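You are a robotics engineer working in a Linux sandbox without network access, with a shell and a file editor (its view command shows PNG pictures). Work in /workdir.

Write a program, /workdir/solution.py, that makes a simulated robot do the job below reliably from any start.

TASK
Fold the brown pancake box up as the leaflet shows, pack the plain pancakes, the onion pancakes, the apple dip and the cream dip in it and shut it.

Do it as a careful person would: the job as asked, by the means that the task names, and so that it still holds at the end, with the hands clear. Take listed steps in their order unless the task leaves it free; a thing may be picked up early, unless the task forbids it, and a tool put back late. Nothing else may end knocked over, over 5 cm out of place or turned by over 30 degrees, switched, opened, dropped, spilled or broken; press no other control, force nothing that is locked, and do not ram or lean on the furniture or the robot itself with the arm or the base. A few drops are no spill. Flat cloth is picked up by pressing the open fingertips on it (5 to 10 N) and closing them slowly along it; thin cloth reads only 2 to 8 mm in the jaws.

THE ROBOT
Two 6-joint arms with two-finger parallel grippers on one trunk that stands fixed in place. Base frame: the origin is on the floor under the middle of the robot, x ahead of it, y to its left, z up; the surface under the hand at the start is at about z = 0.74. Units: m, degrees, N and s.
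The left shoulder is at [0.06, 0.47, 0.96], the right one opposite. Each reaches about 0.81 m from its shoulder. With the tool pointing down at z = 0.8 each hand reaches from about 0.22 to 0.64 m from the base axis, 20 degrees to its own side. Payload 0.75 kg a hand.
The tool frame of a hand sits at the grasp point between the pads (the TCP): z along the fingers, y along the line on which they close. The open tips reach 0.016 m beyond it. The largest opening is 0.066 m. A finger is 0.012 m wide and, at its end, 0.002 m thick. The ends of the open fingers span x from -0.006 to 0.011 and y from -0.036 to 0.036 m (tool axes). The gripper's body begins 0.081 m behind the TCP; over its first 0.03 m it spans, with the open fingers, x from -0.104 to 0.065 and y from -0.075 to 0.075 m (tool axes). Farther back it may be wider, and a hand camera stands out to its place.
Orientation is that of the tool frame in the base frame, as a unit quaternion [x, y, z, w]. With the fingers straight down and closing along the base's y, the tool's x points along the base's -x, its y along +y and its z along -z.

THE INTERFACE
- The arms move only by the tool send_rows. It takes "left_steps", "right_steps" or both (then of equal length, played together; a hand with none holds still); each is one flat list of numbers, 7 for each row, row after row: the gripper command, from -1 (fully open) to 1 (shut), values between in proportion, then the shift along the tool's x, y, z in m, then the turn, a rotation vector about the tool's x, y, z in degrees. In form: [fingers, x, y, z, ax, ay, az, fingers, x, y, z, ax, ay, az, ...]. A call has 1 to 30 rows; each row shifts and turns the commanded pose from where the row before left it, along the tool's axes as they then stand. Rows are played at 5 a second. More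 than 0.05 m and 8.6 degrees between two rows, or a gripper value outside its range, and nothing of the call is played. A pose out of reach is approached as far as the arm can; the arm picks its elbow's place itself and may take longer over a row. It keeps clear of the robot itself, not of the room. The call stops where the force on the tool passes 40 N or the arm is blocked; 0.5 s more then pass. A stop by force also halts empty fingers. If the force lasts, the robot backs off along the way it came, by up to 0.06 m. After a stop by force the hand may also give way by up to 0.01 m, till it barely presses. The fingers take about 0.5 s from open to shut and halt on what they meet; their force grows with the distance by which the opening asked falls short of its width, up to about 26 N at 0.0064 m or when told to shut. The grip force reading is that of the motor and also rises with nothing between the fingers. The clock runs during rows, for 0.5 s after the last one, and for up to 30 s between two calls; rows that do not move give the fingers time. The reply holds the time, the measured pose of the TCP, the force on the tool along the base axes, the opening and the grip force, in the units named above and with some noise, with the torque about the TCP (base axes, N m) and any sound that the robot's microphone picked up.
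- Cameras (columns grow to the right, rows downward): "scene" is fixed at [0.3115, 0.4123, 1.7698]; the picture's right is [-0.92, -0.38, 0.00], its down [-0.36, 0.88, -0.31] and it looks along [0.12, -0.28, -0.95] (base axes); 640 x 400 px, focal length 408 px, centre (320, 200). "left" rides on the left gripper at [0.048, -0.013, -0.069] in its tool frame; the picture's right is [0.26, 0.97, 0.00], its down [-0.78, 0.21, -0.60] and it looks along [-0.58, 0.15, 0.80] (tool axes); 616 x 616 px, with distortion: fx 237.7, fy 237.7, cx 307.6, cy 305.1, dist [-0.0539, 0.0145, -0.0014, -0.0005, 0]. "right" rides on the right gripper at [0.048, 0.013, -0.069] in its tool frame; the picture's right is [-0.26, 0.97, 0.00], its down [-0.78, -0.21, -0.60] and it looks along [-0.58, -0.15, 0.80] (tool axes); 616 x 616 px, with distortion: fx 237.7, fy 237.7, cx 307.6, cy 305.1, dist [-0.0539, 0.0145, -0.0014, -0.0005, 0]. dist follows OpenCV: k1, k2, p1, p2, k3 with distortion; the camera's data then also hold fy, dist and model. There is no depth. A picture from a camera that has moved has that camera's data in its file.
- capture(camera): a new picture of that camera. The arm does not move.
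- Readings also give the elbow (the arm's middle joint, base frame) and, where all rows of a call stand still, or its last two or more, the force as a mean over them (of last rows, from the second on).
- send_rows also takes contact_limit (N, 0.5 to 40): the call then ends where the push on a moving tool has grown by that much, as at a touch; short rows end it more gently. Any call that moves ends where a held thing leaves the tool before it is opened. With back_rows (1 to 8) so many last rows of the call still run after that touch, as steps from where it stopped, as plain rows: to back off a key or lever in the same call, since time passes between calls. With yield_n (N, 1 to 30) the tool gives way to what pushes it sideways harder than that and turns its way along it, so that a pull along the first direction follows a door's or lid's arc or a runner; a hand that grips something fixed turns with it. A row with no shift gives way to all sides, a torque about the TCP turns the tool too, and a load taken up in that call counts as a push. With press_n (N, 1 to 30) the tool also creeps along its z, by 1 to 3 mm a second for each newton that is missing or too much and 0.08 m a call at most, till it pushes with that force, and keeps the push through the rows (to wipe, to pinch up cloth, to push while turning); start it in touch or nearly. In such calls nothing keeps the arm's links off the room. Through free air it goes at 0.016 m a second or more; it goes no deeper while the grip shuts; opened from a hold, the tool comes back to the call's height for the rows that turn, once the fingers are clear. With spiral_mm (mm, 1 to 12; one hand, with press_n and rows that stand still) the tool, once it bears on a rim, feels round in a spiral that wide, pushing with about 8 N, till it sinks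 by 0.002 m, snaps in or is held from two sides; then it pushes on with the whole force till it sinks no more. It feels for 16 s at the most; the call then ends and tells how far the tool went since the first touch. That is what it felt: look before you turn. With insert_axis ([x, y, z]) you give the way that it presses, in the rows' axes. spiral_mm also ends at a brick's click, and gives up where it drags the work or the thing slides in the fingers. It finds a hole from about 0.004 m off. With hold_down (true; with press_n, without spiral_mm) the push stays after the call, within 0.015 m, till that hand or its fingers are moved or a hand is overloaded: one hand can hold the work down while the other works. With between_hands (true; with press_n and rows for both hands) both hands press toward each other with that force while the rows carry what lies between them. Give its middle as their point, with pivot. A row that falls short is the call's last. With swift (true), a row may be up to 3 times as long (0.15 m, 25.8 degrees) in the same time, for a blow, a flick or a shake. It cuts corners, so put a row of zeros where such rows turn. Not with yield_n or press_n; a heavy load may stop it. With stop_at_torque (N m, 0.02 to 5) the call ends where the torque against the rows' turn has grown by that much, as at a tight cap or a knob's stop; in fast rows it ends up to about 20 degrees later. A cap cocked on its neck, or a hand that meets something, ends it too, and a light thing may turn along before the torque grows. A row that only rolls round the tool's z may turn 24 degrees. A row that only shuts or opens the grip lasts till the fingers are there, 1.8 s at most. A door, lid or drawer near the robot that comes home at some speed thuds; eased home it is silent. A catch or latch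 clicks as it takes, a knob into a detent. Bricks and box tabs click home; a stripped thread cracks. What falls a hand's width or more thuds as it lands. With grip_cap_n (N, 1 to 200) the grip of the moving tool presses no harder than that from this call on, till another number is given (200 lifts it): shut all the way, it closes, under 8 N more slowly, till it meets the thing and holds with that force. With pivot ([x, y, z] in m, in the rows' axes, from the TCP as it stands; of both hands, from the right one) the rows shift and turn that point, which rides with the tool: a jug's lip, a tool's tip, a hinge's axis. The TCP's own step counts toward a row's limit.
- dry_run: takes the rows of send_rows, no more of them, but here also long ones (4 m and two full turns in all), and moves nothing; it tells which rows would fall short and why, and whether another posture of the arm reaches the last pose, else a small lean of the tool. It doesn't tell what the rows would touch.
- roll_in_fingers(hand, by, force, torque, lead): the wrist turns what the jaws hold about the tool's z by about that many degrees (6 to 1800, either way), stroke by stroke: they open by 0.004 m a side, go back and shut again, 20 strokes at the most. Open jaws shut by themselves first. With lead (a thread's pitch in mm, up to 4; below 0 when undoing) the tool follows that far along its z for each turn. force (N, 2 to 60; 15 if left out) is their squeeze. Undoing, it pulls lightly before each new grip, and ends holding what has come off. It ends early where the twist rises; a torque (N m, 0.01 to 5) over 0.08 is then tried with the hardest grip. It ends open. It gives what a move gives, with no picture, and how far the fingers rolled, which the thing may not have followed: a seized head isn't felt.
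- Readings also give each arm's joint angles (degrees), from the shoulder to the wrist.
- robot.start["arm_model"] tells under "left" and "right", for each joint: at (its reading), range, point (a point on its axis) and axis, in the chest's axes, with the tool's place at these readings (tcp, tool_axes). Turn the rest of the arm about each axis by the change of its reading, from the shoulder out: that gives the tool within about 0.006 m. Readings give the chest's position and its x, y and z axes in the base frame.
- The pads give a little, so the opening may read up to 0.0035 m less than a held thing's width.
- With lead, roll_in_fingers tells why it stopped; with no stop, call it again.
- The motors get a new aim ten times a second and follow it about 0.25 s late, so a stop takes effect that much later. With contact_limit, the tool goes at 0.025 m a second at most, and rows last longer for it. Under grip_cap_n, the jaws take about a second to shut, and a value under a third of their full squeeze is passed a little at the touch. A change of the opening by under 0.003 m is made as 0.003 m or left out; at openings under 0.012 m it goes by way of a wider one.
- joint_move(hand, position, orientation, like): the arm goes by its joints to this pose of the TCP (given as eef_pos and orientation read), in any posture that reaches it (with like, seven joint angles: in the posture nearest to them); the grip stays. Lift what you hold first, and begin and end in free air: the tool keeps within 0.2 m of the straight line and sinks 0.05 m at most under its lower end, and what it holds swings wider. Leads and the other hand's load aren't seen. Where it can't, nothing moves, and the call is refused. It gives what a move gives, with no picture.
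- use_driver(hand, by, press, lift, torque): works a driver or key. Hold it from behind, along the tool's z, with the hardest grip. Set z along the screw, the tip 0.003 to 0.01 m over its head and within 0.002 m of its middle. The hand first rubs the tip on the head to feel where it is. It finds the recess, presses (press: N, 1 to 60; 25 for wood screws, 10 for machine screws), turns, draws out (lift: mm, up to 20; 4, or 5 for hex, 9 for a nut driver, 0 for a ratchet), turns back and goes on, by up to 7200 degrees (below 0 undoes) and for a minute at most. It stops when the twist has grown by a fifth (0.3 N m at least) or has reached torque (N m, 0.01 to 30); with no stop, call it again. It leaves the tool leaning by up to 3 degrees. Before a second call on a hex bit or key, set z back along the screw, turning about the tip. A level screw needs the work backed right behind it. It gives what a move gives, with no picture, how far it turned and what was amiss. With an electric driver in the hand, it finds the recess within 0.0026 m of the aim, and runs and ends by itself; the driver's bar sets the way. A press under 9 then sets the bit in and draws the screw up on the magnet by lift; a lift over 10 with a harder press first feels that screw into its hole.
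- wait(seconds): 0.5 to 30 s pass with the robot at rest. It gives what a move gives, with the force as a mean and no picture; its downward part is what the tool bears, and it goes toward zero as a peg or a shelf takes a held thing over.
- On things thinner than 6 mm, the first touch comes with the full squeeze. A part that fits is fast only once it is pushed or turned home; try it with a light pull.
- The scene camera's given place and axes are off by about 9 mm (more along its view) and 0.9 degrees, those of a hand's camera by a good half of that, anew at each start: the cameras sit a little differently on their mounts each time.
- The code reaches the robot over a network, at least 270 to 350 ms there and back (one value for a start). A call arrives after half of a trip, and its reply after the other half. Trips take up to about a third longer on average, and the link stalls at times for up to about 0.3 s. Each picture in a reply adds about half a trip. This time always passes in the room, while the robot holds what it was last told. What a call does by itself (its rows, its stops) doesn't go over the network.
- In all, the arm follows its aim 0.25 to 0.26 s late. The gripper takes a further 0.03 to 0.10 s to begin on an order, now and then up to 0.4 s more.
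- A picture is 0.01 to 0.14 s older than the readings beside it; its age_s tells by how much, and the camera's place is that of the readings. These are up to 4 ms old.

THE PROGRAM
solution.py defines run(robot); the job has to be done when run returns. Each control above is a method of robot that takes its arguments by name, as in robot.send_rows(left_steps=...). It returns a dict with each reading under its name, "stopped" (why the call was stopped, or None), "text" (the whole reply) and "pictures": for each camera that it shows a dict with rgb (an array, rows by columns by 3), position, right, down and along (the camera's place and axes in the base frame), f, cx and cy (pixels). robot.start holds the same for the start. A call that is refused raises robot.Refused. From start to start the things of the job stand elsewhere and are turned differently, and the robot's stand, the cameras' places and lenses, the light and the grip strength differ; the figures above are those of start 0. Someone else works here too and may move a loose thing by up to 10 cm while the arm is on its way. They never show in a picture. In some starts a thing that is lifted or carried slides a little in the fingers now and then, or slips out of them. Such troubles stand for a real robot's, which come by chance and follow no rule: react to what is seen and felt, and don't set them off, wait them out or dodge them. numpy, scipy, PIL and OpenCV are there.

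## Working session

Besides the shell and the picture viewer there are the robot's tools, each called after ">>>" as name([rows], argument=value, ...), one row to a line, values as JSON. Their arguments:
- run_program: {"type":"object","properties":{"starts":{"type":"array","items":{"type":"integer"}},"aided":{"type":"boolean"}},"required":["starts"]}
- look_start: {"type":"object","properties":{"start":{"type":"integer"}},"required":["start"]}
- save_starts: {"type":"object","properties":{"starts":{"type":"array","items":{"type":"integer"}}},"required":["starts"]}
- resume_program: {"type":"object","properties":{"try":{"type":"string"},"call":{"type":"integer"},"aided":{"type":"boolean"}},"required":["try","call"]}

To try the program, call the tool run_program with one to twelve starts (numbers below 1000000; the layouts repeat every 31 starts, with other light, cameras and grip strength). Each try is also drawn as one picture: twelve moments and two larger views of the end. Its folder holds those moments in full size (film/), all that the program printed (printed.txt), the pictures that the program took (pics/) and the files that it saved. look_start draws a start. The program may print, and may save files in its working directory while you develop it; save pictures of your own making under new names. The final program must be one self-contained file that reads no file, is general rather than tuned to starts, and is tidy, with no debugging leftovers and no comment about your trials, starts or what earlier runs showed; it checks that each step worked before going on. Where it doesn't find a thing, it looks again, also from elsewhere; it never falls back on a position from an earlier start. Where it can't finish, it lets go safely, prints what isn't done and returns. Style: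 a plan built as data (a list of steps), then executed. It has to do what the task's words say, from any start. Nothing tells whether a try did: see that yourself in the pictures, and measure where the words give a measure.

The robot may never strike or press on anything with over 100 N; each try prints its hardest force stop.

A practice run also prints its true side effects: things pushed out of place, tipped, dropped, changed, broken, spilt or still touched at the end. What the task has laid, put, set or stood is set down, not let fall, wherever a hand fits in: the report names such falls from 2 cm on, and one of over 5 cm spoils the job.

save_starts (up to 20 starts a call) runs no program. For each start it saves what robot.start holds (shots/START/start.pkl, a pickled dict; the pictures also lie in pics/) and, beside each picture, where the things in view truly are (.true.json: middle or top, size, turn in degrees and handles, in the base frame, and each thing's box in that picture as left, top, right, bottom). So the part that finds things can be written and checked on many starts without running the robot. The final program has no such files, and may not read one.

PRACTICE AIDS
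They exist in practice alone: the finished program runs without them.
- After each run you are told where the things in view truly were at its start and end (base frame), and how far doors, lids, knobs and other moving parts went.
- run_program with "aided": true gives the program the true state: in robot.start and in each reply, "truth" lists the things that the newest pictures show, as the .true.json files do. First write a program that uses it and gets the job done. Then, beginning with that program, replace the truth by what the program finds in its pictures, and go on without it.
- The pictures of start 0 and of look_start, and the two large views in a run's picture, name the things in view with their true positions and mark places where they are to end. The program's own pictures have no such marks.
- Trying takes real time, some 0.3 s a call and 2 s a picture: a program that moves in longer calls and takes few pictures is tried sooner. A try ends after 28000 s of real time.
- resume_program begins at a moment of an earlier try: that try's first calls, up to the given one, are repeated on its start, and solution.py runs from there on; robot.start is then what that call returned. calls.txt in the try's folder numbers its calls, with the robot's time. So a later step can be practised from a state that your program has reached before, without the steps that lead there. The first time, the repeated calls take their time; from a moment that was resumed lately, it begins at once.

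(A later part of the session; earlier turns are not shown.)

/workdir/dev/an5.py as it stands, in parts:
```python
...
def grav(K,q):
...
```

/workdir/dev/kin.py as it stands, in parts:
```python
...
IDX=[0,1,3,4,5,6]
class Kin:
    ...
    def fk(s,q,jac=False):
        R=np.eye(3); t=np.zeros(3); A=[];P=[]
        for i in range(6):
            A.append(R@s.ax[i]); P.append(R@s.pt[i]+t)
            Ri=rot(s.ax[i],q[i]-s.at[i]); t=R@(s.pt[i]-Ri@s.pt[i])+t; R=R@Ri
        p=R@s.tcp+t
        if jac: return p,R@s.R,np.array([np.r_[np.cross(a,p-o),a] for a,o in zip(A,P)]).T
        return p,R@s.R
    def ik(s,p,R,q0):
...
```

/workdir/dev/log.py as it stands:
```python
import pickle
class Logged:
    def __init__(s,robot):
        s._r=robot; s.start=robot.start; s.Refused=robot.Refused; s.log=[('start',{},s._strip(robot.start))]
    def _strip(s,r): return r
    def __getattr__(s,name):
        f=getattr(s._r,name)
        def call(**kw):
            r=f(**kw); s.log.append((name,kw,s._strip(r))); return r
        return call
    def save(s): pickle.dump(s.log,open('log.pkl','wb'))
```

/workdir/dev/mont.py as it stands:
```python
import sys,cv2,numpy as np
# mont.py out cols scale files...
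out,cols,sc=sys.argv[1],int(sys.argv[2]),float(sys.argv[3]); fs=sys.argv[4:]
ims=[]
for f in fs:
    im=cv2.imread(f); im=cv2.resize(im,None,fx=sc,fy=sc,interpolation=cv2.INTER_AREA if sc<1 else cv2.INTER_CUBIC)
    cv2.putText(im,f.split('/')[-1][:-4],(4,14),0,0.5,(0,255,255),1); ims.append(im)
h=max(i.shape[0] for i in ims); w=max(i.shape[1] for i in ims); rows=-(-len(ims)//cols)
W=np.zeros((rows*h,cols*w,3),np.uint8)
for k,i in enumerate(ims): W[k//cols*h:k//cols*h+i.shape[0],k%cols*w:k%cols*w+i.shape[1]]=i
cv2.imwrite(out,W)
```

>>> run_program(starts=[13,19])

```text
start 13: the program ran to its end; ended at 174 s after 104 calls; force stops 0; side effects: none; picture: runs/005_start13/film.png
truly, at the start (base frame, m): brown pancake box middle [0.341, 0.166, 0.741], turned -86.0 degrees; plain pancakes middle [0.478, -0.209, 0.757], turned 86.0 degrees; brown pancake box inside top [0.345, 0.166, 0.743], turned -86.0 degrees; onion pancakes middle [0.578, -0.133, 0.757], turned 86.0 degrees; apple dip middle [0.483, -0.127, 0.757], turned 86.0 degrees; cream dip middle [0.573, -0.215, 0.757], turned 86.0 degrees; brown pancake box right front ear middle [0.251, 0.028, 0.741], turned to -0.0 degrees (shut 90.0, open 0.0); brown pancake box front wall middle [0.241, 0.159, 0.741], turned to 0.0 degrees (shut 90.0, open 0.0); brown pancake box right outer wall middle [0.35, 0.031, 0.741], turned to 0.0 degrees (shut 90.0, open 0.0); brown pancake box right wall top middle [0.352, -0.004, 0.741], turned to 0.0 degrees (shut 90.0, open 0.0); small red tray middle [0.528, -0.171, 0.746], turned 86.0 degrees; brown pancake box right inner wall middle [0.355, -0.038, 0.741], turned to 0.0 degrees (shut 90.0, open 0.0); brown pancake box right back ear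 middle [0.449, 0.042, 0.741], turned to 0.0 degrees (shut 90.0, open 0.0); brown pancake box back wall middle [0.441, 0.172, 0.741], turned to -0.0 degrees (shut 90.0, open 0.0); brown pancake box left front ear middle [0.233, 0.29, 0.741], turned to -0.0 degrees (shut 90.0, open 0.0); brown pancake box left outer wall middle [0.332, 0.3, 0.741], turned to 0.0 degrees (shut 90.0, open 0.0)
truly, at the end (base frame, m): brown pancake box middle [0.341, 0.166, 0.741], turned -86.0 degrees; plain pancakes middle [0.478, -0.209, 0.757], turned 86.0 degrees; brown pancake box inside top [0.345, 0.166, 0.743], turned -86.0 degrees; onion pancakes middle [0.578, -0.133, 0.757], turned 86.0 degrees; apple dip middle [0.483, -0.127, 0.757], turned 86.0 degrees; cream dip middle [0.573, -0.215, 0.757], turned 86.0 degrees; brown pancake box left inner wall middle [0.327, 0.369, 0.741], turned to 0.0 degrees (shut 90.0, open 0.0); brown pancake box left wall top middle [0.329, 0.335, 0.741], turned to 0.0 degrees (shut 90.0, open 0.0); brown pancake box left outer wall middle [0.332, 0.3, 0.741], turned to 0.0 degrees (shut 90.0, open 0.0); brown pancake box left back ear middle [0.431, 0.303, 0.741], turned to 0.0 degrees (shut 90.0, open 0.0); brown pancake box right lid wing middle [0.55, 0.064, 0.741], turned to 0.0 degrees (shut 90.0, open 0.0); brown pancake box right back ear middle [0.449, 0.042, 0.741], turned to 0.0 degrees (shut 90.0, open 0.0); brown pancake box left front ear middle [0.233, 0.29, 0.741], turned to -0.0 degrees (shut 90.0, open 0.0); brown pancake box lid middle [0.54, 0.179, 0.741], turned to 0.0 degrees (shut 90.0, open 0.0); brown pancake box back wall middle [0.441, 0.172, 0.741], turned to -0.0 degrees (shut 90.0, open 0.0); brown pancake box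 left lid wing middle [0.534, 0.295, 0.741], turned to 0.0 degrees (shut 90.0, open 0.0)
truly, parts that move: brown pancake box right front ear turns from 90 (shut) to 0 (open) degrees: -0 at the start, -0 to -0 on the way, -0 at the end; brown pancake box front wall turns from 90 (shut) to 0 (open) degrees: 0 at the start, 0 to 0 on the way, 0 at the end; brown pancake box right outer wall turns from 90 (shut) to 0 (open) degrees: 0 at the start, 0 to 0 on the way, 0 at the end; brown pancake box right wall top turns from 90 (shut) to 0 (open) degrees: 0 at the start, 0 to 0 on the way, 0 at the end; brown pancake box right inner wall turns from 90 (shut) to 0 (open) degrees: 0 at the start, 0 to 0 on the way, 0 at the end; brown pancake box right back ear turns from 90 (shut) to 0 (open) degrees: 0 at the start, 0 to 0 on the way, 0 at the end; brown pancake box back wall turns from 90 (shut) to 0 (open) degrees: -0 at the start, -0 to -0 on the way, -0 at the end; brown pancake box left front ear turns from 90 (shut) to 0 (open) degrees: -0 at the start, -0 to -0 on the way, -0 at the end

start 19: the program ran to its end; ended at 181 s after 104 calls; force stops 0; side effects: none; picture: runs/005_start19/film.png
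truly, at the start (base frame, m): brown pancake box middle [0.376, 0.162, 0.741], turned -65.0 degrees; plain pancakes middle [0.459, -0.109, 0.757], turned -67.0 degrees; brown pancake box inside top [0.38, 0.164, 0.743], turned -65.0 degrees; onion pancakes middle [0.404, -0.222, 0.757], turned -67.0 degrees; apple dip middle [0.492, -0.184, 0.757], turned -67.0 degrees; cream dip middle [0.371, -0.147, 0.757], turned -67.0 degrees; brown pancake box front wall middle [0.285, 0.121, 0.741], turned to 0.0 degrees (shut 90.0, open 0.0); brown pancake box right front ear middle [0.341, 0.002, 0.741], turned to -0.0 degrees (shut 90.0, open 0.0); brown pancake box right outer wall middle [0.432, 0.04, 0.741], turned to 0.0 degrees (shut 90.0, open 0.0); brown pancake box left front ear middle [0.231, 0.24, 0.741], turned to -0.0 degrees (shut 90.0, open 0.0); brown pancake box back wall middle [0.467, 0.205, 0.741], turned to -0.0 degrees (shut 90.0, open 0.0); brown pancake box left outer wall middle [0.319, 0.285, 0.741], turned to 0.0 degrees (shut 90.0, open 0.0); brown pancake box right wall top middle [0.447, 0.008, 0.741], turned to 0.0 degrees (shut 90.0, open 0.0); brown pancake box right back ear middle [0.521, 0.085, 0.741], turned to 0.0 degrees (shut 90.0, open 0.0); brown pancake box right inner wall middle [0.461, -0.023, 0.741], turned to 0.0 degrees (shut 90.0, open 0.0); brown pancake box left wall top middle [0.305, 0.317, 0.741], turned to 0.0 degrees (shut 90.0, open 0.0)
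truly, at the end (base frame, m): brown pancake box middle [0.376, 0.162, 0.741], turned -65.0 degrees; plain pancakes middle [0.459, -0.109, 0.757], turned -67.0 degrees; brown pancake box inside top [0.38, 0.164, 0.743], turned -65.0 degrees; onion pancakes middle [0.404, -0.222, 0.757], turned -67.0 degrees; apple dip middle [0.492, -0.184, 0.757], turned -67.0 degrees; cream dip middle [0.371, -0.147, 0.757], turned -67.0 degrees; brown pancake box left back ear middle [0.411, 0.323, 0.741], turned to 0.0 degrees (shut 90.0, open 0.0); brown pancake box left inner wall middle [0.291, 0.348, 0.741], turned to 0.0 degrees (shut 90.0, open 0.0); brown pancake box left wall top middle [0.305, 0.317, 0.741], turned to 0.0 degrees (shut 90.0, open 0.0); brown pancake box right back ear middle [0.521, 0.085, 0.741], turned to 0.0 degrees (shut 90.0, open 0.0); brown pancake box left outer wall middle [0.319, 0.285, 0.741], turned to 0.0 degrees (shut 90.0, open 0.0); brown pancake box left lid wing middle [0.51, 0.352, 0.741], turned to 0.0 degrees (shut 90.0, open 0.0); brown pancake box right outer wall middle [0.432, 0.04, 0.741], turned to 0.0 degrees (shut 90.0, open 0.0); brown pancake box right wall top middle [0.447, 0.008, 0.741], turned to 0.0 degrees (shut 90.0, open 0.0); brown pancake box right inner wall middle [0.461, -0.023, 0.741], turned to 0.0 degrees (shut 90.0, open 0.0); brown pancake box right lid wing middle [0.607, 0.142, 0.741], turned to 0.0 degrees (shut 90.0, open 0.0)
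truly, parts that move: brown pancake box front wall turns from 90 (shut) to 0 (open) degrees: 0 at the start, 0 to 0 on the way, 0 at the end; brown pancake box right front ear turns from 90 (shut) to 0 (open) degrees: -0 at the start, -0 to -0 on the way, -0 at the end; brown pancake box right outer wall turns from 90 (shut) to 0 (open) degrees: 0 at the start, 0 to 0 on the way, 0 at the end; brown pancake box left front ear turns from 90 (shut) to 0 (open) degrees: -0 at the start, -0 to -0 on the way, -0 at the end; brown pancake box back wall turns from 90 (shut) to 0 (open) degrees: -0 at the start, -0 to -0 on the way, -0 at the end; brown pancake box left outer wall turns from 90 (shut) to 0 (open) degrees: 0 at the start, 0 to 0 on the way, 0 at the end; brown pancake box right wall top turns from 90 (shut) to 0 (open) degrees: 0 at the start, 0 to 0 on the way, 0 at the end; brown pancake box right back ear turns from 90 (shut) to 0 (open) degrees: 0 at the start, 0 to 0 on the way, 0 at the end
```

```bash
cd /workdir; cat > dev/an7.py <<'E'
import sys,pickle; sys.path.insert(0,'dev')
from kin import *
import cv2
from scipy.optimize import least_squares
np.set_printoptions(precision=2,suppress=True,linewidth=200)
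exec(open('dev/an5.py').read().split("def grav")[1].split("for h in Ks")[0].join(["def grav",""]))
img=np.full((4*200,6*300,3),255,np.uint8); row=0
for s in (13,19):
    st=pickle.load(open(f'runs/005_start{s}/log.pkl','rb'))[0][2]; data=pickle.load(open(f'runs/005_start{s}/data.pkl','rb'))
    for h in ('left','right'):
        K=Kin(st['arm_model'][h]); QC=[];Q=[];G=[];kk=[];TAU=[]
        for qc,r,k in data:
            pm=np.array(r[h+'_eef_pos']); Rm=Rot.from_quat(r[h+'_orientation']).as_matrix()
            qj=np.array(r[h+'_joint angles'])[IDX]; q,_=K.ik(pm,Rm,qj)
            QC.append(qc[h]);Q.append(qj);G.append(grav(K,q));kk.append(k)
        QC,Q,G,kk=map(np.array,(QC,Q,G,kk)); ok=np.where(kk>0)[0]
        print(s,h)
        for j in range(6):
            e=QC[ok,j]-Q[ok,j]; pre=QC[ok,j]-Q[ok-1,j]; g=G[ok,j]
            def mod(x): b=x[0]+x[1]*g; f=np.abs(x[2]+x[3]*np.abs(g)); return np.clip(pre,b-f,b+f)
            r=least_squares(lambda x:np.r_[mod(x)-e,x[1]*0.03,x[3]*0.03],[np.mean(e),0,0.3,0],loss='soft_l1',f_scale=0.1)
            print('  ',j,r.x,'rms',np.std(mod(r.x)-e).round(2),'of',np.std(e).round(2),'g',g.min().round(1),g.max().round(1))
            for a,b_,gg in zip(pre,e,g): cv2.circle(img,(int(j*300+150+np.clip(a,-7,7)*20),int(row*200+100-b_*45)),2,(int(255*(gg-g.min())/(np.ptp(g)+1e-6)),0,200-int(200*(gg-g.min())/(np.ptp(g)+1e-6))),-1)
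            cv2.line(img,(j*300,row*200+100),(j*300+290,row*200+100),(0,0,0)); cv2.line(img,(j*300+150,row*200+5),(j*300+150,row*200+195),(0,0,0))
        row+=1
cv2.imwrite('pics/a.png',img)
E
python3 dev/an7.py
```

```text
13 left
   0 [0.03 0.   0.1  0.  ] rms 0.15 of 0.18 g 0.0 0.0
   1 [-0.28 -0.1   0.09  0.09] rms 0.21 of 0.69 g 2.8 10.2
   2 [ 0.43 -0.24  0.65 -0.1 ] rms 0.39 of 0.47 g 2.9 4.5
   3 [-0.08 -0.32  0.06  0.73] rms 0.2 of 0.28 g -0.3 0.3
   4 [-0.04 -0.07  0.17  0.15] rms 0.25 of 0.31 g -0.1 0.5
   5 [ 0.03  1.73  0.16 -0.15] rms 0.27 of 0.32 g -0.0 0.1
13 right
   0 [-0.01  0.    0.14  0.  ] rms 0.14 of 0.19 g 0.0 0.0
   1 [-0.12 -0.12  0.22  0.07] rms 0.24 of 0.69 g 3.2 10.3
   2 [ 0.31 -0.22  0.23  0.08] rms 0.4 of 0.6 g 2.5 4.7
   3 [-0.02 -0.57  0.19 -0.  ] rms 0.22 of 0.31 g -0.3 0.3
   4 [ 0.1  -0.35  0.37 -0.27] rms 0.28 of 0.4 g -0.3 0.6
   5 [-0.05  0.18  0.16  0.27] rms 0.28 of 0.32 g -0.1 0.1
19 left
   0 [-0.    0.    0.17  0.  ] rms 0.12 of 0.2 g 0.0 0.0
   1 [-0.03 -0.14  0.1   0.09] rms 0.15 of 0.73 g 2.8 10.1
   2 [ 0.36 -0.22  0.81 -0.14] rms 0.29 of 0.38 g 2.9 4.5
   3 [-0.   -0.33  0.09  0.42] rms 0.2 of 0.27 g -0.3 0.3
   4 [ 0.03 -0.16  0.24 -0.19] rms 0.24 of 0.3 g -0.1 0.5
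   5 [0.01 1.75 0.12 1.32] rms 0.24 of 0.3 g -0.0 0.1
19 right
   0 [-0.    0.    0.09  0.  ] rms 0.1 of 0.13 g 0.0 0.0
   1 [-0.27 -0.1   0.31  0.04] rms 0.19 of 0.65 g 3.2 10.3
   2 [ 0.18 -0.18  0.36  0.  ] rms 0.39 of 0.51 g 2.5 4.7
   3 [-0.01 -0.51  0.22 -0.16] rms 0.19 of 0.28 g -0.3 0.3
   4 [ 0.03 -0.17  0.22  0.08] rms 0.28 of 0.36 g -0.3 0.6
   5 [-0.02 -0.58  0.24 -1.58] rms 0.21 of 0.29 g -0.1 0.1
```

View /workdir/pics/a.png

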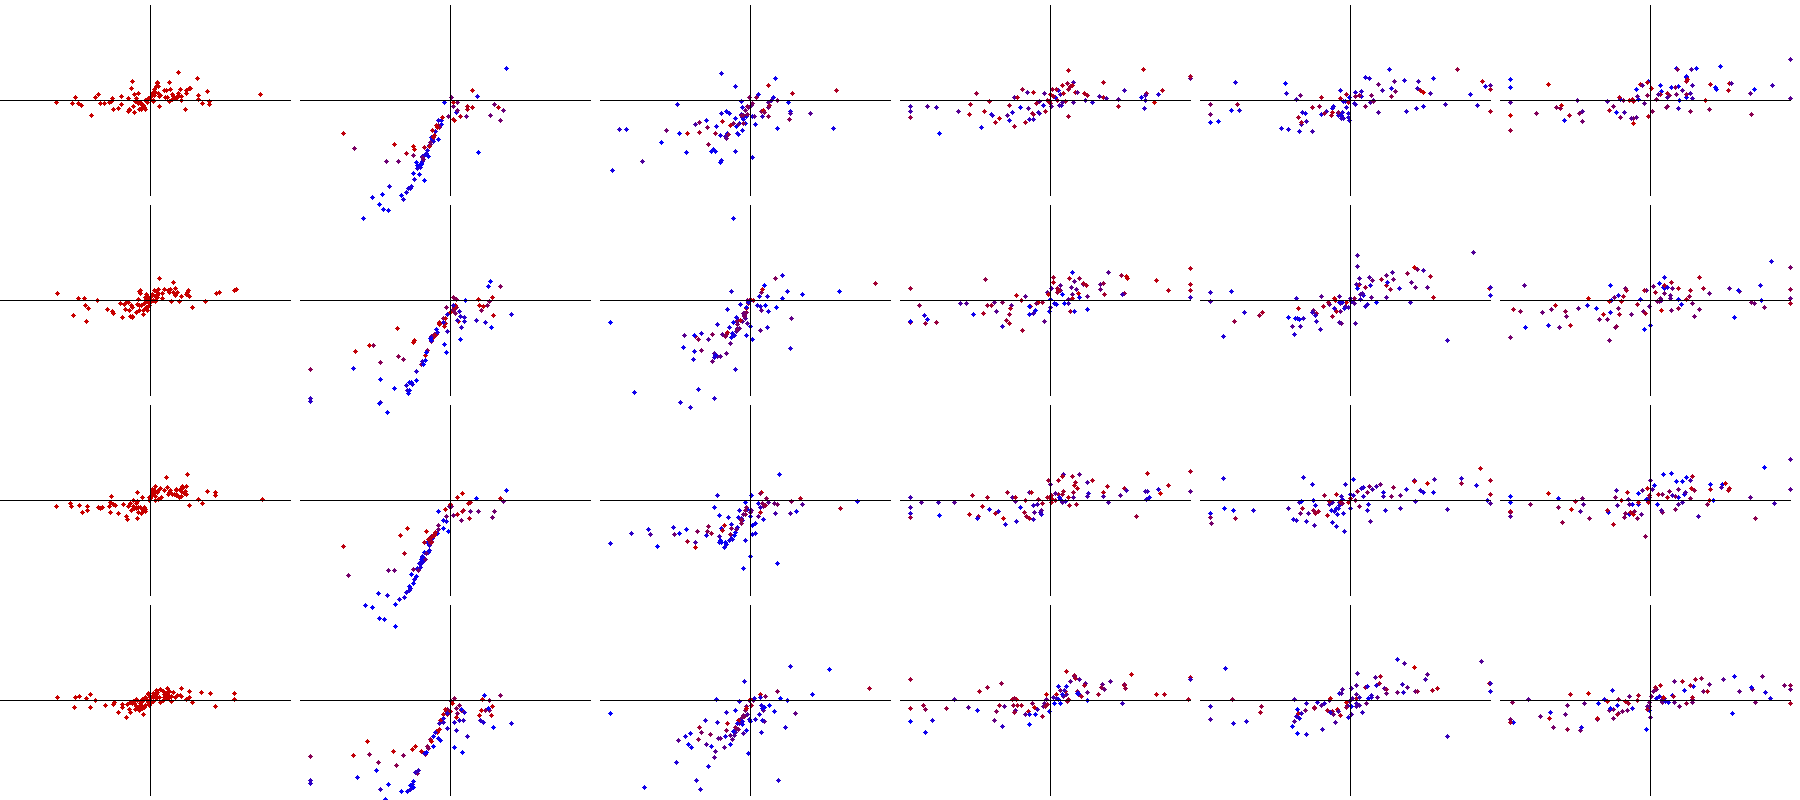

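```bash
cd /workdir; cat > dev/an8.py <<'E'
import sys,pickle; sys.path.insert(0,'dev')
from kin import *
from scipy.optimize import least_squares
np.set_printoptions(precision=2,suppress=True,linewidth=200)
exec(open('dev/an5.py').read().split("def grav")[1].split("for h in Ks")[0].join(["def grav",""]))
E_=[];PRE=[];G_=[];JJ=[];DQ=[];FK=[]
for s in (13,19):
    st=pickle.load(open(f'runs/005_start{s}/log.pkl','rb'))[0][2]; data=pickle.load(open(f'runs/005_start{s}/data.pkl','rb'))
    for h in ('left','right'):
        K=Kin(st['arm_model'][h]); qp=None
        for qc,r,k in data:
            pm=np.array(r[h+'_eef_pos']); Rm=Rot.from_quat(r[h+'_orientation']).as_matrix()
            qj=np.array(r[h+'_joint angles'])[IDX]; q,_=K.ik(pm,Rm,qj); FK.append(q-qj)
            if k>0: E_.append(qc[h]-q); PRE.append(qc[h]-qp); G_.append(grav(K,q)); JJ.append(K.fk(q,True)[2]); DQ.append(qc[h]-qcp)
            qp=q; qcp=qc[h]
E_,PRE,G_,JJ,DQ=map(np.array,(E_,PRE,G_,JJ,DQ)); print('ik-q',np.std(FK,0))
RES=[]
for j in range(6):
    e,pre,g=E_[:,j],PRE[:,j],G_[:,j]
    def mod(x): b=x[0]+x[1]*g; f=np.abs(x[2]+x[3]*np.abs(g)); return np.clip(pre,b-f,b+f)+x[4]*DQ[:,j]
    r=least_squares(lambda x:np.r_[mod(x)-e,x[1]*0.03,x[3]*0.03],[np.mean(e),0,0.3,0,0],loss='soft_l1',f_scale=0.1); RES.append(e-mod(r.x)); print(j,r.x.round(3).tolist(),np.std(RES[-1]).round(2))
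RES=np.array(RES).T; print(np.corrcoef(RES.T))
c=lambda X:np.einsum('nij,nj->ni',JJ,np.radians(X))*[1e3,1e3,1e3,57,57,57]
print('cart raw',c(E_).mean(0),c(E_).std(0),'res',c(RES).std(0))
print('regress on all dq'); print(np.linalg.lstsq(DQ,RES,rcond=None)[0].round(3).T)
print('regress on prev err'); EP=PRE-DQ; print(np.linalg.lstsq(np.c_[EP,np.ones(len(EP))],RES,rcond=None)[0].round(3).T)
E
python3 dev/an8.py
```

```text
ik-q [0.04 0.06 0.1  0.08 0.09 0.09]
0 [0.002, -0.0, 0.147, 0.0, -0.015] 0.13
1 [-0.166, -0.119, 0.141, 0.075, 0.016] 0.22
2 [0.109, -0.152, 0.468, -0.051, 0.039] 0.41
3 [-0.009, -0.436, 0.137, 0.062, 0.015] 0.21
4 [0.024, -0.182, 0.207, -0.089, 0.014] 0.29
5 [-0.009, 0.438, 0.125, 0.117, 0.008] 0.27
[[ 1.   -0.06  0.05 -0.49 -0.15  0.61]
 [-0.06  1.   -0.66  0.05  0.55 -0.18]
 [ 0.05 -0.66  1.   -0.02 -0.79  0.15]
 [-0.49  0.05 -0.02  1.    0.06 -0.73]
 [-0.15  0.55 -0.79  0.06  1.   -0.2 ]
 [ 0.61 -0.18  0.15 -0.73 -0.2   1.  ]]
cart raw [ 2.15 -0.11 12.09 -0.02 -1.08  0.01] [2.18 1.85 8.71 1.15 0.57 0.25] res [0.86 0.8  1.84 0.2  0.2  0.15]
regress on all dq
[[-0.    0.    0.   -0.   -0.    0.  ]
 [-0.02  0.   -0.02  0.    0.   -0.  ]
 [ 0.01 -0.01  0.   -0.01  0.   -0.  ]
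 [-0.   -0.01 -0.01 -0.   -0.01 -0.  ]
 [-0.01  0.   -0.01  0.01 -0.01 -0.  ]
 [ 0.    0.01  0.01 -0.01  0.    0.  ]]
regress on prev err
[[ 0.05 -0.01 -0.01  0.07  0.    0.07 -0.02]
 [-0.02 -0.02 -0.07 -0.01 -0.02 -0.09 -0.04]
 [ 0.12 -0.03  0.14  0.07  0.08  0.05  0.02]
 [-0.01  0.04  0.06  0.03  0.   -0.06  0.07]
 [-0.09  0.04 -0.1  -0.02 -0.06 -0.04 -0.01]
 [ 0.16 -0.04 -0.06  0.01 -0.    0.09 -0.08]]
```

```bash
cd /workdir
cat > dev/core.py <<'E'
import numpy as np
import cv2
from scipy.ndimage import map_coordinates
from scipy.optimize import least_squares
from scipy.spatial.transform import Rotation

TABLE = 0.740
UP = np.array([0.0, 0.0, 1.0])
HANDS = ("left", "right")
MOVING_JOINTS = [0, 1, 3, 4, 5, 6]
FULL_GAP = 0.066
TIP = np.array([0.0025, 0.0, 0.016])


class Trouble(Exception):
    """A step could not be done."""


def unit(v):
    v = np.asarray(v, float)
    return v / np.linalg.norm(v)


def turn(axis, degrees):
    x, y, z = unit(axis)
    k = np.array([[0, -z, y], [z, 0, -x], [-y, x, 0]])
    a = np.radians(degrees)
    return np.eye(3) + np.sin(a) * k + (1 - np.cos(a)) * k @ k


def rotvec(R):
    return Rotation.from_matrix(R).as_rotvec(degrees=True)


def from_rotvec(v):
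    return Rotation.from_rotvec(v, degrees=True).as_matrix()


def orthonormal(M):
    u, _, v = np.linalg.svd(M)
    return u @ v


def frame(z, y):
    """Tool axes with the fingers along z, closing as nearly as possible along y."""
    z = unit(z)
    y = unit(np.asarray(y, float) - z * np.dot(y, z))
    return np.column_stack([np.cross(y, z), y, z])


class Chain:
    """Kinematics of one arm."""

    def __init__(self, model, chest):
        self.at = np.array(model["at"])[MOVING_JOINTS]
        self.points = np.array(model["point"])[MOVING_JOINTS] + chest
        self.axes = np.array([unit(a) for a in np.array(model["axis"])[MOVING_JOINTS]])
        self.limits = np.array(model["range"])[MOVING_JOINTS]
        self.tcp = np.array(model["tcp"]) + chest
        self.tool = orthonormal(np.array(model["tool_axes"]).T)

    def links(self, q):
        """The TCP's place and axes, and each joint's place and axis."""
        R, t = np.eye(3), np.zeros(3)
        points, axes = np.zeros((6, 3)), np.zeros((6, 3))
        for i in range(6):
            points[i], axes[i] = R @ self.points[i] + t, R @ self.axes[i]
            R = R @ turn(self.axes[i], q[i] - self.at[i])
            t = points[i] - R @ self.points[i]
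        return R @ self.tcp + t, R @ self.tool, points, axes

    def pose(self, q):
        return self.links(q)[:2]

    def solve(self, p, R, q):
        """Joint angles for a pose, starting from q, and by how much they miss it."""
        q = np.array(q, float)
        for _ in range(60):
            here, axes_now, points, axes = self.links(q)
            miss = np.r_[p - here, 0.2 * np.radians(rotvec(R @ axes_now.T))]
            if np.linalg.norm(miss) < 1e-5:
                break
            J = np.hstack([np.cross(axes, here - points), 0.2 * axes]).T
            step = np.degrees(np.linalg.solve(J.T @ J + 1e-6 * np.eye(6), J.T @ miss))
            q = np.clip(q + step * min(1, 20 / np.abs(step).max()), *self.limits.T)
        return q, np.linalg.norm(miss)

    def play(self, q):
        """Where each joint's aim has to lie for it to stand at q: middle and half width of its friction band."""
        p, R, points, axes = self.links(q)
        load = np.zeros(6)
        masses = [(6, p + R @ [-0.01, 0, -0.11], 0.9), (4, points[3], 0.7), (2, (points[1] + 2 * points[2]) / 3, 0.8)]
        for n, place, kg in masses:
            load[:n] += (np.cross(place - points[:n], -9.81 * kg * UP) * axes[:n]).sum(1)
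        sag = np.array([0, -0.166, 0.109, 0, 0.024, 0]) + np.array([0, -0.119, -0.152, -0.436, -0.182, 0]) * load
        band = np.array([0.147, 0.141, 0.28, 0.14, 0.19, 0.13]) + np.array([0, 0.075, 0, 0, 0, 0]) * np.abs(load)
        return sag, band


class Arm:
    """One arm: turns wanted true poses into rows, allowing for joint offsets, sag and friction."""

    def __init__(self, name, start):
        self.name = name
        self.chain = Chain(start["arm_model"][name], np.array(start["chest position"]))
        self.offsets = np.zeros(6)
        self.trim = np.zeros(3)
        self.grip = -1.0
        self.read(start)
        self.resync(self.read_pose)

    def read(self, reply):
        n = self.name
        self.read_pose = (np.array(reply[n + "_eef_pos"]), Rotation.from_quat(reply[n + "_orientation"]).as_matrix())
        self.q = self.chain.solve(*self.read_pose, np.array(reply[n + "_joint angles"])[MOVING_JOINTS])[0]
        self.force = np.array(reply[n + "_force"])
        self.opening = reply[n + "_opening"]

    def resync(self, aim):
        self.aim, self.q_goal, self.lean = aim, self.q.copy(), np.zeros(6)

    @property
    def pose(self):
        return self.chain.pose(self.q + self.offsets)

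    @property
    def goal(self):
        return self.chain.pose(self.q_goal + self.offsets)

    def row(self, p, R, grip):
        q, miss = self.chain.solve(p, R, self.q_goal + self.offsets)
        if miss > 0.002:
            raise Trouble(f"the {self.name} arm does not reach {np.round(p, 3)}")
        q = q - self.offsets
        self.lean = np.clip(self.lean + (q - self.q_goal) / 0.12, -1, 1)
        sag, band = self.chain.play(q)
        aim_p, aim_R = self.chain.pose(q + sag + band * self.lean)
        aim_p = aim_p + self.trim
        old_p, old_R = self.aim
        self.aim, self.q_goal, self.grip = (aim_p, aim_R), q, grip
        return [grip, *(old_R.T @ (aim_p - old_p)), *rotvec(old_R.T @ aim_R)]


def between(a, b, step, degrees=6.0):
    """Poses (place, axes) from a, left out, to b."""
    swing = rotvec(b[1] @ a[1].T)
    n = max(1, int(np.ceil(max(np.linalg.norm(b[0] - a[0]) / step, np.linalg.norm(swing) / degrees))))
    return [(a[0] + (b[0] - a[0]) * k / n, from_rotvec(swing * k / n) @ a[1]) for k in range(1, n + 1)]
E
cat > dev/exp.py <<'E'
import pickle
np.set_printoptions(precision=3,suppress=True,linewidth=200)
def gap2g(gap): return float(np.clip(1-2*gap/FULL_GAP,-1,1))
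class X:
    def __init__(s,robot,offs=None):
        s.r=robot; s.arm={h:Arm(h,robot.start) for h in HANDS}; s.last=robot.start; s.T={}; s.upd(robot.start)
        for h in HANDS:
            if offs: s.arm[h].offsets=np.array(offs[h])
            s.arm[h].grip=gap2g(s.arm[h].opening) if s.arm[h].opening<0.064 else -1.0
    def upd(s,r):
        s.seen=[]
        for t in r.get('truth',[]): n=t['name'].replace('brown pancake box','').strip() or 'box'; s.T[n]=t; s.seen.append(n)
    def box(s):
        b=s.T['box']; return np.array([*b['centre'][:2],TABLE]),turn(UP,b['yaw'])
    def take(s,r):
        s.last=r; s.upd(r)
        for a in s.arm.values(): a.read(r)
        if r['stopped']: print('STOP',r['stopped'][:200])
    def sync(s,h,p,R):
        a=s.arm[h]; q,m=a.chain.solve(p,R,a.q+a.offsets); pose=a.chain.pose(q-a.offsets)
        s.take(s.r.joint_move(hand=h,position=list(pose[0]),orientation=list(Rotation.from_matrix(pose[1]).as_quat()))); a.resync(pose)
    def play(s,paths,**kw):
        n=max(len(v) for v in paths.values())
        for i in range(0,n,30):
            args={}
            for h,v in paths.items():
                v=v+[v[-1]]*(n-len(v)); args[h+'_steps']=[float(x) for w in v[i:i+30] for x in s.arm[h].row(*w)]
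            s.take(s.r.send_rows(**args,**kw))
            if s.last['stopped']:
                for h in paths: s.arm[h].resync(s.arm[h].read_pose)
                return False
        return True
    def go(s,h,p,R=None,g=None,at=(0,0,0),step=0.02,hold=0,say=None,**kw):
        a=s.arm[h]; p0,R0=a.goal; R=R0 if R is None else R; g=a.grip if g is None else g; at=np.array(at,float)
        path=[(pp-RR@at,RR,g) for pp,RR in between((p0+R0@at,R0),(np.array(p,float),R),step)]
        s.play({h:path+path[-1:]*hold},**kw)
        if say is not None: s.rep(h,at,say)
    def rep(s,h,at,say=''):
        a=s.arm[h]; p,R=a.pose; pg,Rg=a.goal; c,B=s.B
        print(f"{s.last['clock']:.0f} {say} {h[0]} at {(B.T@(p+R@at-c)*1e3).round(1)} err {(B.T@(p+R@at-pg-Rg@at)*1e3).round(1)} F {(B.T@a.force).round(0)} op {a.opening*1e3:.1f} |",s.state())
    def state(s):
        c,B=s.B; b=s.T['box']
        return f"box {(B.T@(np.array(b['centre'])-c)*1e3).round(0)} y{b['yaw']:.0f} t{b['tilt']} "+' '.join(f"{''.join(w[0] for w in n.split())}={s.T[n]['now']:.0f}" for n in s.seen if abs(s.T[n].get('now',0))>0.5)
    def pic(s,*cams):
        for c in cams: s.upd(s.r.capture(camera=c))
    def W(s,x,y,z): return s.B[0]+s.B[1]@np.array([x,y,z])*1e-3
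    def D(s,az,el):
        a,e=np.radians([az,el]); return s.B[1]@np.array([np.cos(a)*np.cos(e),np.sin(a)*np.cos(e),-np.sin(e)])
OFF13={'left':[0.43,0.19,-0.03,-2.93,2.31,4.06],'right':[-0.5,-0.22,-0.04,0.82,0.94,2.19]}
def run(robot):
    robot=Logged(robot)
    try: main(robot)
    finally: robot.save()
E
cat > dev/e1.py <<'E'
def main(robot):
    x=X(robot,OFF13); x.B=x.box()
    x.sync('right',x.W(200,0,200),frame(-UP,[0,1,0]))
    x.sync('left',x.W(-200,0,200),frame(-UP,[0,1,0]))
    # right hand looks on and is ready to hold
    Rh=frame(x.D(165,52),x.D(165+90,0)*-1)
    x.go('right',x.W(60,0,50),Rh,g=-1,at=TIP)
    low=TIP+[0,0.033,0]
    for el in (32,50):
        R=frame(x.D(0,el),-UP)
        x.go('left',x.W(-260,0,30),R,at=low,say='over')
        x.pic('left','right')
        for z in (10,4,0,-3):
            x.go('left',x.W(-250,0,z),at=low,step=0.004,say='down')
        for X_ in (-240,-236,-232,-228,-220):
            x.go('left',x.W(X_,0,-3),at=low,step=0.002,say='in')
        x.pic('left')
        x.go('left',x.W(-270,0,-2),at=low,step=0.004,say='out')
        x.go('left',x.W(-270,0,30),at=low,step=0.004,say='out')
        x.B=x.box()
E
cat > mk.sh <<'E'
#!/bin/bash
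cat dev/core.py dev/log.py dev/exp.py "$@" > solution.py; python3 -m py_compile solution.py
E
chmod +x mk.sh; ./mk.sh dev/e1.py; python3 - <<'E'
import pickle
exec(open('/workdir/solution.py').read())
st=pickle.load(open('/workdir/shots/13/start.pkl','rb'))
a=Arm('left',st); r=Arm('right',st); B=turn(UP,-86); c=np.array([.341,.166,.74])
class O: pass
x=X.__new__(X); x.B=(c,B)
for sg in (1,-1):
    R=frame(x.D(0,32),-UP*sg); print(a.chain.solve(x.W(-260,0,50),R,a.q))
    R=frame(x.D(165,52),x.D(255,0)*-sg); print(r.chain.solve(x.W(60,0,20),R,r.q),R[:,0])
E
```

```text
(array([-26.316,  31.011, 134.566,  60.438,  64.348, -75.206]), np.float64(3.9956733359709006e-10))
(array([ 60.103,  54.155,  70.385,  32.108,  22.058, 134.682]), np.float64(1.819550061594749e-06)) [0.15  0.774 0.616]
(array([ -26.328,   31.021,  134.593, -119.446,  -64.324,  -75.296]), np.float64(2.76003134330707e-07))
(array([ 60.104,  54.176,  70.301,  31.852,  22.178, -45.068]), np.float64(7.470512874173536e-08)) [-0.15  -0.774 -0.616]
```

>>> run_program(starts=[13], aided=true)

```text
start 13: the program ran to its end; ended at 56 s after 33 calls; force stops 3, the hardest at 48 N; side effects: none; picture: runs/006_start13/film.png
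truly, at the start (base frame, m): brown pancake box middle [0.341, 0.166, 0.741], turned -86.0 degrees; plain pancakes middle [0.478, -0.209, 0.757], turned 86.0 degrees; brown pancake box inside top [0.345, 0.166, 0.743], turned -86.0 degrees; onion pancakes middle [0.578, -0.133, 0.757], turned 86.0 degrees; apple dip middle [0.483, -0.127, 0.757], turned 86.0 degrees; cream dip middle [0.573, -0.215, 0.757], turned 86.0 degrees; brown pancake box right front ear middle [0.251, 0.028, 0.741], turned to -0.0 degrees (shut 90.0, open 0.0); brown pancake box front wall middle [0.241, 0.159, 0.741], turned to 0.0 degrees (shut 90.0, open 0.0); brown pancake box right outer wall middle [0.35, 0.031, 0.741], turned to 0.0 degrees (shut 90.0, open 0.0); brown pancake box right wall top middle [0.352, -0.004, 0.741], turned to 0.0 degrees (shut 90.0, open 0.0); small red tray middle [0.528, -0.171, 0.746], turned 86.0 degrees; brown pancake box right inner wall middle [0.355, -0.038, 0.741], turned to 0.0 degrees (shut 90.0, open 0.0); brown pancake box right back ear middle [0.449, 0.042, 0.741], turned to 0.0 degrees (shut 90.0, open 0.0); brown pancake box back wall middle [0.441, 0.172, 0.741], turned to -0.0 degrees (shut 90.0, open 0.0); brown pancake box left front ear middle [0.233, 0.29, 0.741], turned to -0.0 degrees (shut 90.0, open 0.0); brown pancake box left outer wall middle [0.332, 0.3, 0.741], turned to 0.0 degrees (shut 90.0, open 0.0)
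truly, at the end (base frame, m): brown pancake box middle [0.343, 0.147, 0.742], turned -84.0 degrees; plain pancakes middle [0.478, -0.209, 0.757], turned 86.0 degrees; brown pancake box inside top [0.347, 0.147, 0.743], turned -84.0 degrees; onion pancakes middle [0.578, -0.133, 0.757], turned 86.0 degrees; apple dip middle [0.483, -0.127, 0.757], turned 86.0 degrees; cream dip middle [0.573, -0.215, 0.757], turned 86.0 degrees; brown pancake box left inner wall middle [0.322, 0.35, 0.742], turned to 0.0 degrees (shut 90.0, open 0.0); brown pancake box right outer wall middle [0.357, 0.013, 0.742], turned to -0.0 degrees (shut 90.0, open 0.0); brown pancake box left wall top middle [0.326, 0.316, 0.742], turned to 0.0 degrees (shut 90.0, open 0.0); brown pancake box front wall middle [0.243, 0.137, 0.742], turned to -0.0 degrees (shut 90.0, open 0.0); brown pancake box right wall top middle [0.361, -0.022, 0.742], turned to 0.0 degrees (shut 90.0, open 0.0); brown pancake box back wall middle [0.443, 0.157, 0.742], turned to 0.0 degrees (shut 90.0, open 0.0); brown pancake box left outer wall middle [0.329, 0.281, 0.742], turned to 0.0 degrees (shut 90.0, open 0.0); brown pancake box right front ear middle [0.258, 0.006, 0.742], turned to 0.0 degrees (shut 90.0, open 0.0); brown pancake box right back ear middle [0.455, 0.027, 0.742], turned to 0.0 degrees (shut 90.0, open 0.0); brown pancake box left back ear middle [0.428, 0.287, 0.742], turned to 0.0 degrees (shut 90.0, open 0.0)
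truly, parts that move: brown pancake box right front ear turns from 90 (shut) to 0 (open) degrees: -0 at the start, -0 to -0 on the way, 0 at the end; brown pancake box front wall turns from 90 (shut) to 0 (open) degrees: 0 at the start, 0 to 0 on the way, -0 at the end; brown pancake box right outer wall turns from 90 (shut) to 0 (open) degrees: 0 at the start, 0 to 0 on the way, -0 at the end; brown pancake box right wall top turns from 90 (shut) to 0 (open) degrees: 0 at the start, 0 to 0 on the way, 0 at the end; brown pancake box right inner wall turns from 90 (shut) to 0 (open) degrees: 0 at the start, 0 to 0 on the way, 0 at the end; brown pancake box right back ear turns from 90 (shut) to 0 (open) degrees: 0 at the start, 0 to 0 on the way, 0 at the end; brown pancake box back wall turns from 90 (shut) to 0 (open) degrees: -0 at the start, -0 to -0 on the way, 0 at the end; brown pancake box left front ear turns from 90 (shut) to 0 (open) degrees: -0 at the start, -0 to -0 on the way, -0 at the end
   -0.6   -0.3] err [-9.1 -0.6  2.7] F [-14.  -3.   9.] op 64.3 | box [0. 0. 1.] y-86 t0 
21 in l at [-245.9    2.5    0.1] err [-9.9  2.5  3.1] F [-11.  -2.   8.] op 65.0 | box [0. 0. 1.] y-86 t0 
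22 in l at [-242.5    4.3    0.2] err [-10.5   4.3   3.2] F [-12.   0.   8.] op 65.1 | box [0. 0. 1.] y-86 t0 
24 in l at [-228.5    3.2    0.4] err [-0.5  3.2  3.4] F [-1.  2.  4.] op 65.7 | box [12.  0.  2.] y-85 t0 
25 in l at [-221.1    3.7    0.5] err [-1.1  3.7  3.5] F [-1.  4.  3.] op 65.2 | box [19.  1.  2.] y-84 t0 
29 out l at [-263.7   -2.4   -0.3] err [ 6.3 -2.4  1.7] F [ 7. -5.  7.] op 64.3 | box [19.  1.  2.] y-84 t0 
32 out l at [-271.4   -0.4   30.4] err [-1.4 -0.4  0.4] F [ -2.   6. -10.] op 65.9 | box [19.  1.  2.] y-84 t0 
33 over l at [-259.6   -0.    30.7] err [ 0.4 -0.   0.7] F [-1.  7. -7.] op 65.9 | box [0. 0. 2.] y-84 t0 
36 down l at [-250.1   -1.2    9.3] err [-0.1 -1.2 -0.7] F [-1. -2.  5.] op 65.9 | box [0. 0. 2.] y-84 t0 
38 down l at [-249.7    0.5    4.1] err [0.3 0.5 0.1] F [ 1. -3.  5.] op 65.9 | box [0. 0. 2.] y-84 t0 
39 down l at [-250.    -0.     0.7] err [ 0.  -0.   0.7] F [-1. -4.  8.] op 65.7 | box [0. 0. 2.] y-84 t0 
40 down l at [-250.7    0.3   -0.2] err [-0.7  0.3  2.8] F [-4. -7. 17.] op 64.0 | box [0. 0. 2.] y-84 t0 
42 in l at [-249.9    0.7   -0.2] err [-9.9  0.7  2.8] F [-16. -10.  26.] op 64.3 | box [0. 0. 2.] y-84 t0 
43 in l at [-249.2    0.8   -0.1] err [-13.2   0.8   2.9] F [-20. -12.  30.] op 64.8 | box [0. 0. 2.] y-84 t0 
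STOP stopped in row 2 (left hand): the force on the tool passed its limit at 45 N (the readings are from after the stop); the commanded pose is now the measured one
45 in l at [-249.7    0.4    0.4] err [-0.  0. -0.] F [0. 1. 2.] op 65.2 | box [0. 0. 2.] y-84 t0 
STOP stopped in row 11 (left hand): the force on the tool passed its limit at 47 N (the readings are from after the stop); the commanded pose is now the measured one
48 in l at [-248.7    0.7    0.6] err [-0.  0. -0.] F [-1. -0.  2.] op 65.7 | box [0. 0. 2.] y-84 t0 
STOP stopped in row 12 (left hand): the force on the tool passed its limit at 48 N (the readings are from after the stop); the commanded pose is now the measured one
51 in l at [-246.2    2.6    0.8] err [ 0. -0. -0.] F [1. 0. 0.] op 65.8 | box [0. 0. 2.] y-84 t0 
53 out l at [-267.5    2.1    0.5] err [2.5 2.1 2.5] F [ 3. -2.  4.] op 65.7 | box [0. 0. 2.] y-84 t0 
56 out l at [-269.7    1.5   30.3] err [0.3 1.5 0.3] F [ 0.  4. -8.] op 65.9 | box [0. 0. 2.] y-84 t0
```

```bash
cd /workdir; head -8 runs/006_start13/printed.txt; python3 dev/mont.py pics/a.png 3 0.9 $(ls runs/006_start13/pics/*.png | tail -n +4 | head -3)
```

```text
11 over l at [-261.5   -0.5   30.2] err [-1.5 -0.5  0.2] F [ 2. -5.  5.] op 65.9 | box [0. 0. 1.] y-86 t0 
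14 down l at [-250.9   -0.3   10.1] err [-0.9 -0.3  0.1] F [ 1. -4.  6.] op 65.9 | box [0. 0. 1.] y-86 t0 
15 down l at [-249.6   -0.1    4.3] err [ 0.4 -0.1  0.3] F [ 0. -4.  6.] op 65.9 | box [0. 0. 1.] y-86 t0 
16 down l at [-249.2   -1.1    0.5] err [ 0.8 -1.1  0.5] F [-0. -4.  8.] op 65.7 | box [0. 0. 1.] y-86 t0 
17 down l at [-249.6   -0.8   -0.4] err [ 0.4 -0.8  2.6] F [-1. -7. 15.] op 64.0 | box [0. 0. 1.] y-86 t0 
19 in l at [-249.1   -0.6   -0.3] err [-9.1 -0.6  2.7] F [-14.  -3.   9.] op 64.3 | box [0. 0. 1.] y-86 t0 
21 in l at [-245.9    2.5    0.1] err [-9.9  2.5  3.1] F [-11.  -2.   8.] op 65.0 | box [0. 0. 1.] y-86 t0 
22 in l at [-242.5    4.3    0.2] err [-10.5   4.3   3.2] F [-12.   0.   8.] op 65.1 | box [0. 0. 1.] y-86 t0 
```

View /workdir/pics/a.png

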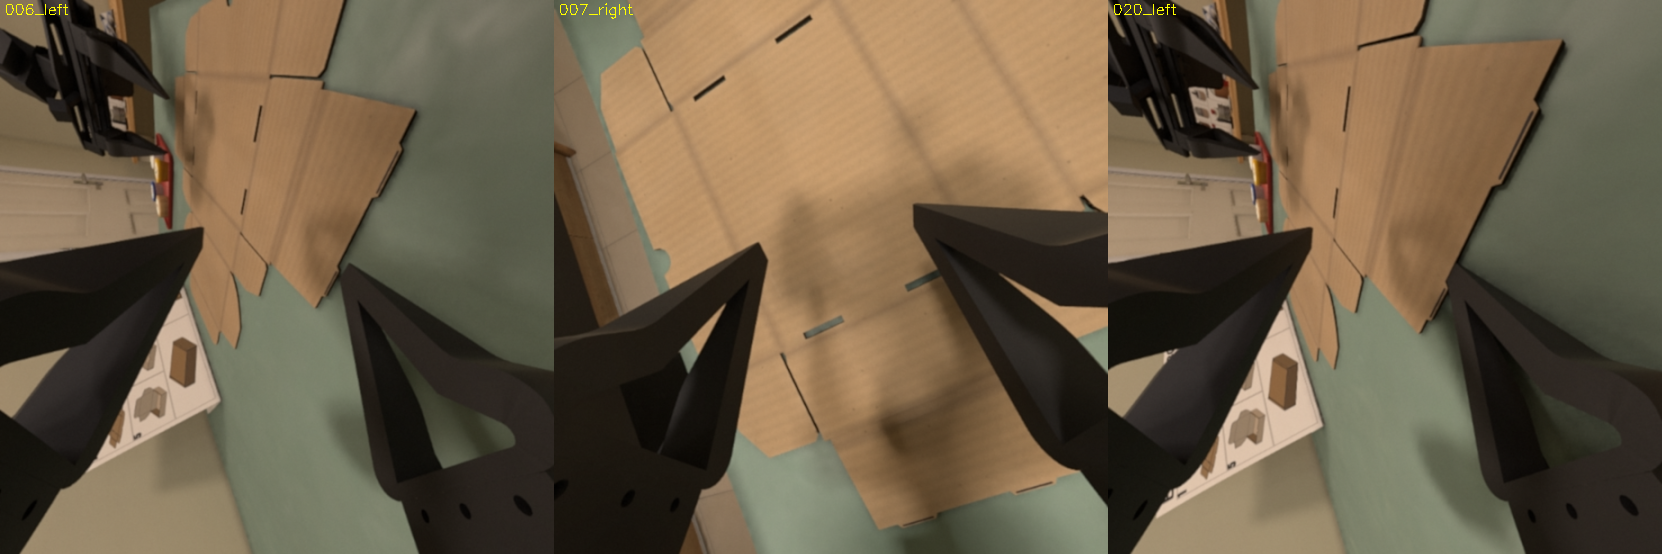

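```bash
cd /workdir && cat > dev/e2.py <<'E'
def main(robot):
    x=X(robot,OFF13); x.B=x.box()
    x.sync('right',x.W(200,0,200),frame(-UP,[0,1,0]))
    x.sync('left',x.W(-200,0,200),frame(-UP,[0,1,0]))
    Rh=frame(x.D(150,58),x.D(150+90,0)*-1)
    x.go('right',x.W(60,0,40),Rh,g=-0.5,at=TIP)
    x.go('right',x.W(60,0,8),at=TIP,step=0.005,say='')
    x.go('right',x.W(60,0,-4),at=TIP,step=0.003,say='hold')
    low=TIP+[0,0.033,0]
    R=frame(x.D(0,35),-UP)
    x.go('left',x.W(-250,0,30),R,at=low)
    x.pic('left')
    x.go('left',x.W(-241,0,1),at=low,step=0.004,say='down')
    x.go('left',x.W(-235,0,0.7),at=low,step=0.002,say='in')
    x.go('left',x.W(-232,0,0.7),at=low,step=0.002,say='in')
    x.go('left',x.W(-231,0,4),at=low,step=0.002,say='up')
    x.go('left',x.W(-230,0,8),at=low,step=0.002,say='up')
    x.pic('left')
    x.go('left',x.W(-226,0,14),at=low,step=0.002,say='up')
    x.go('left',x.W(-212,0,20),at=low,step=0.002,say='up')
    x.pic('left')
    x.go('left',x.W(-200,0,28),at=low,step=0.002,say='up')
    x.pic('left')
    x.go('left',x.W(-250,0,5),at=low,step=0.004,say='away')
    x.pic('left')
E
./mk.sh dev/e2.py
```

```text
(no output)
```

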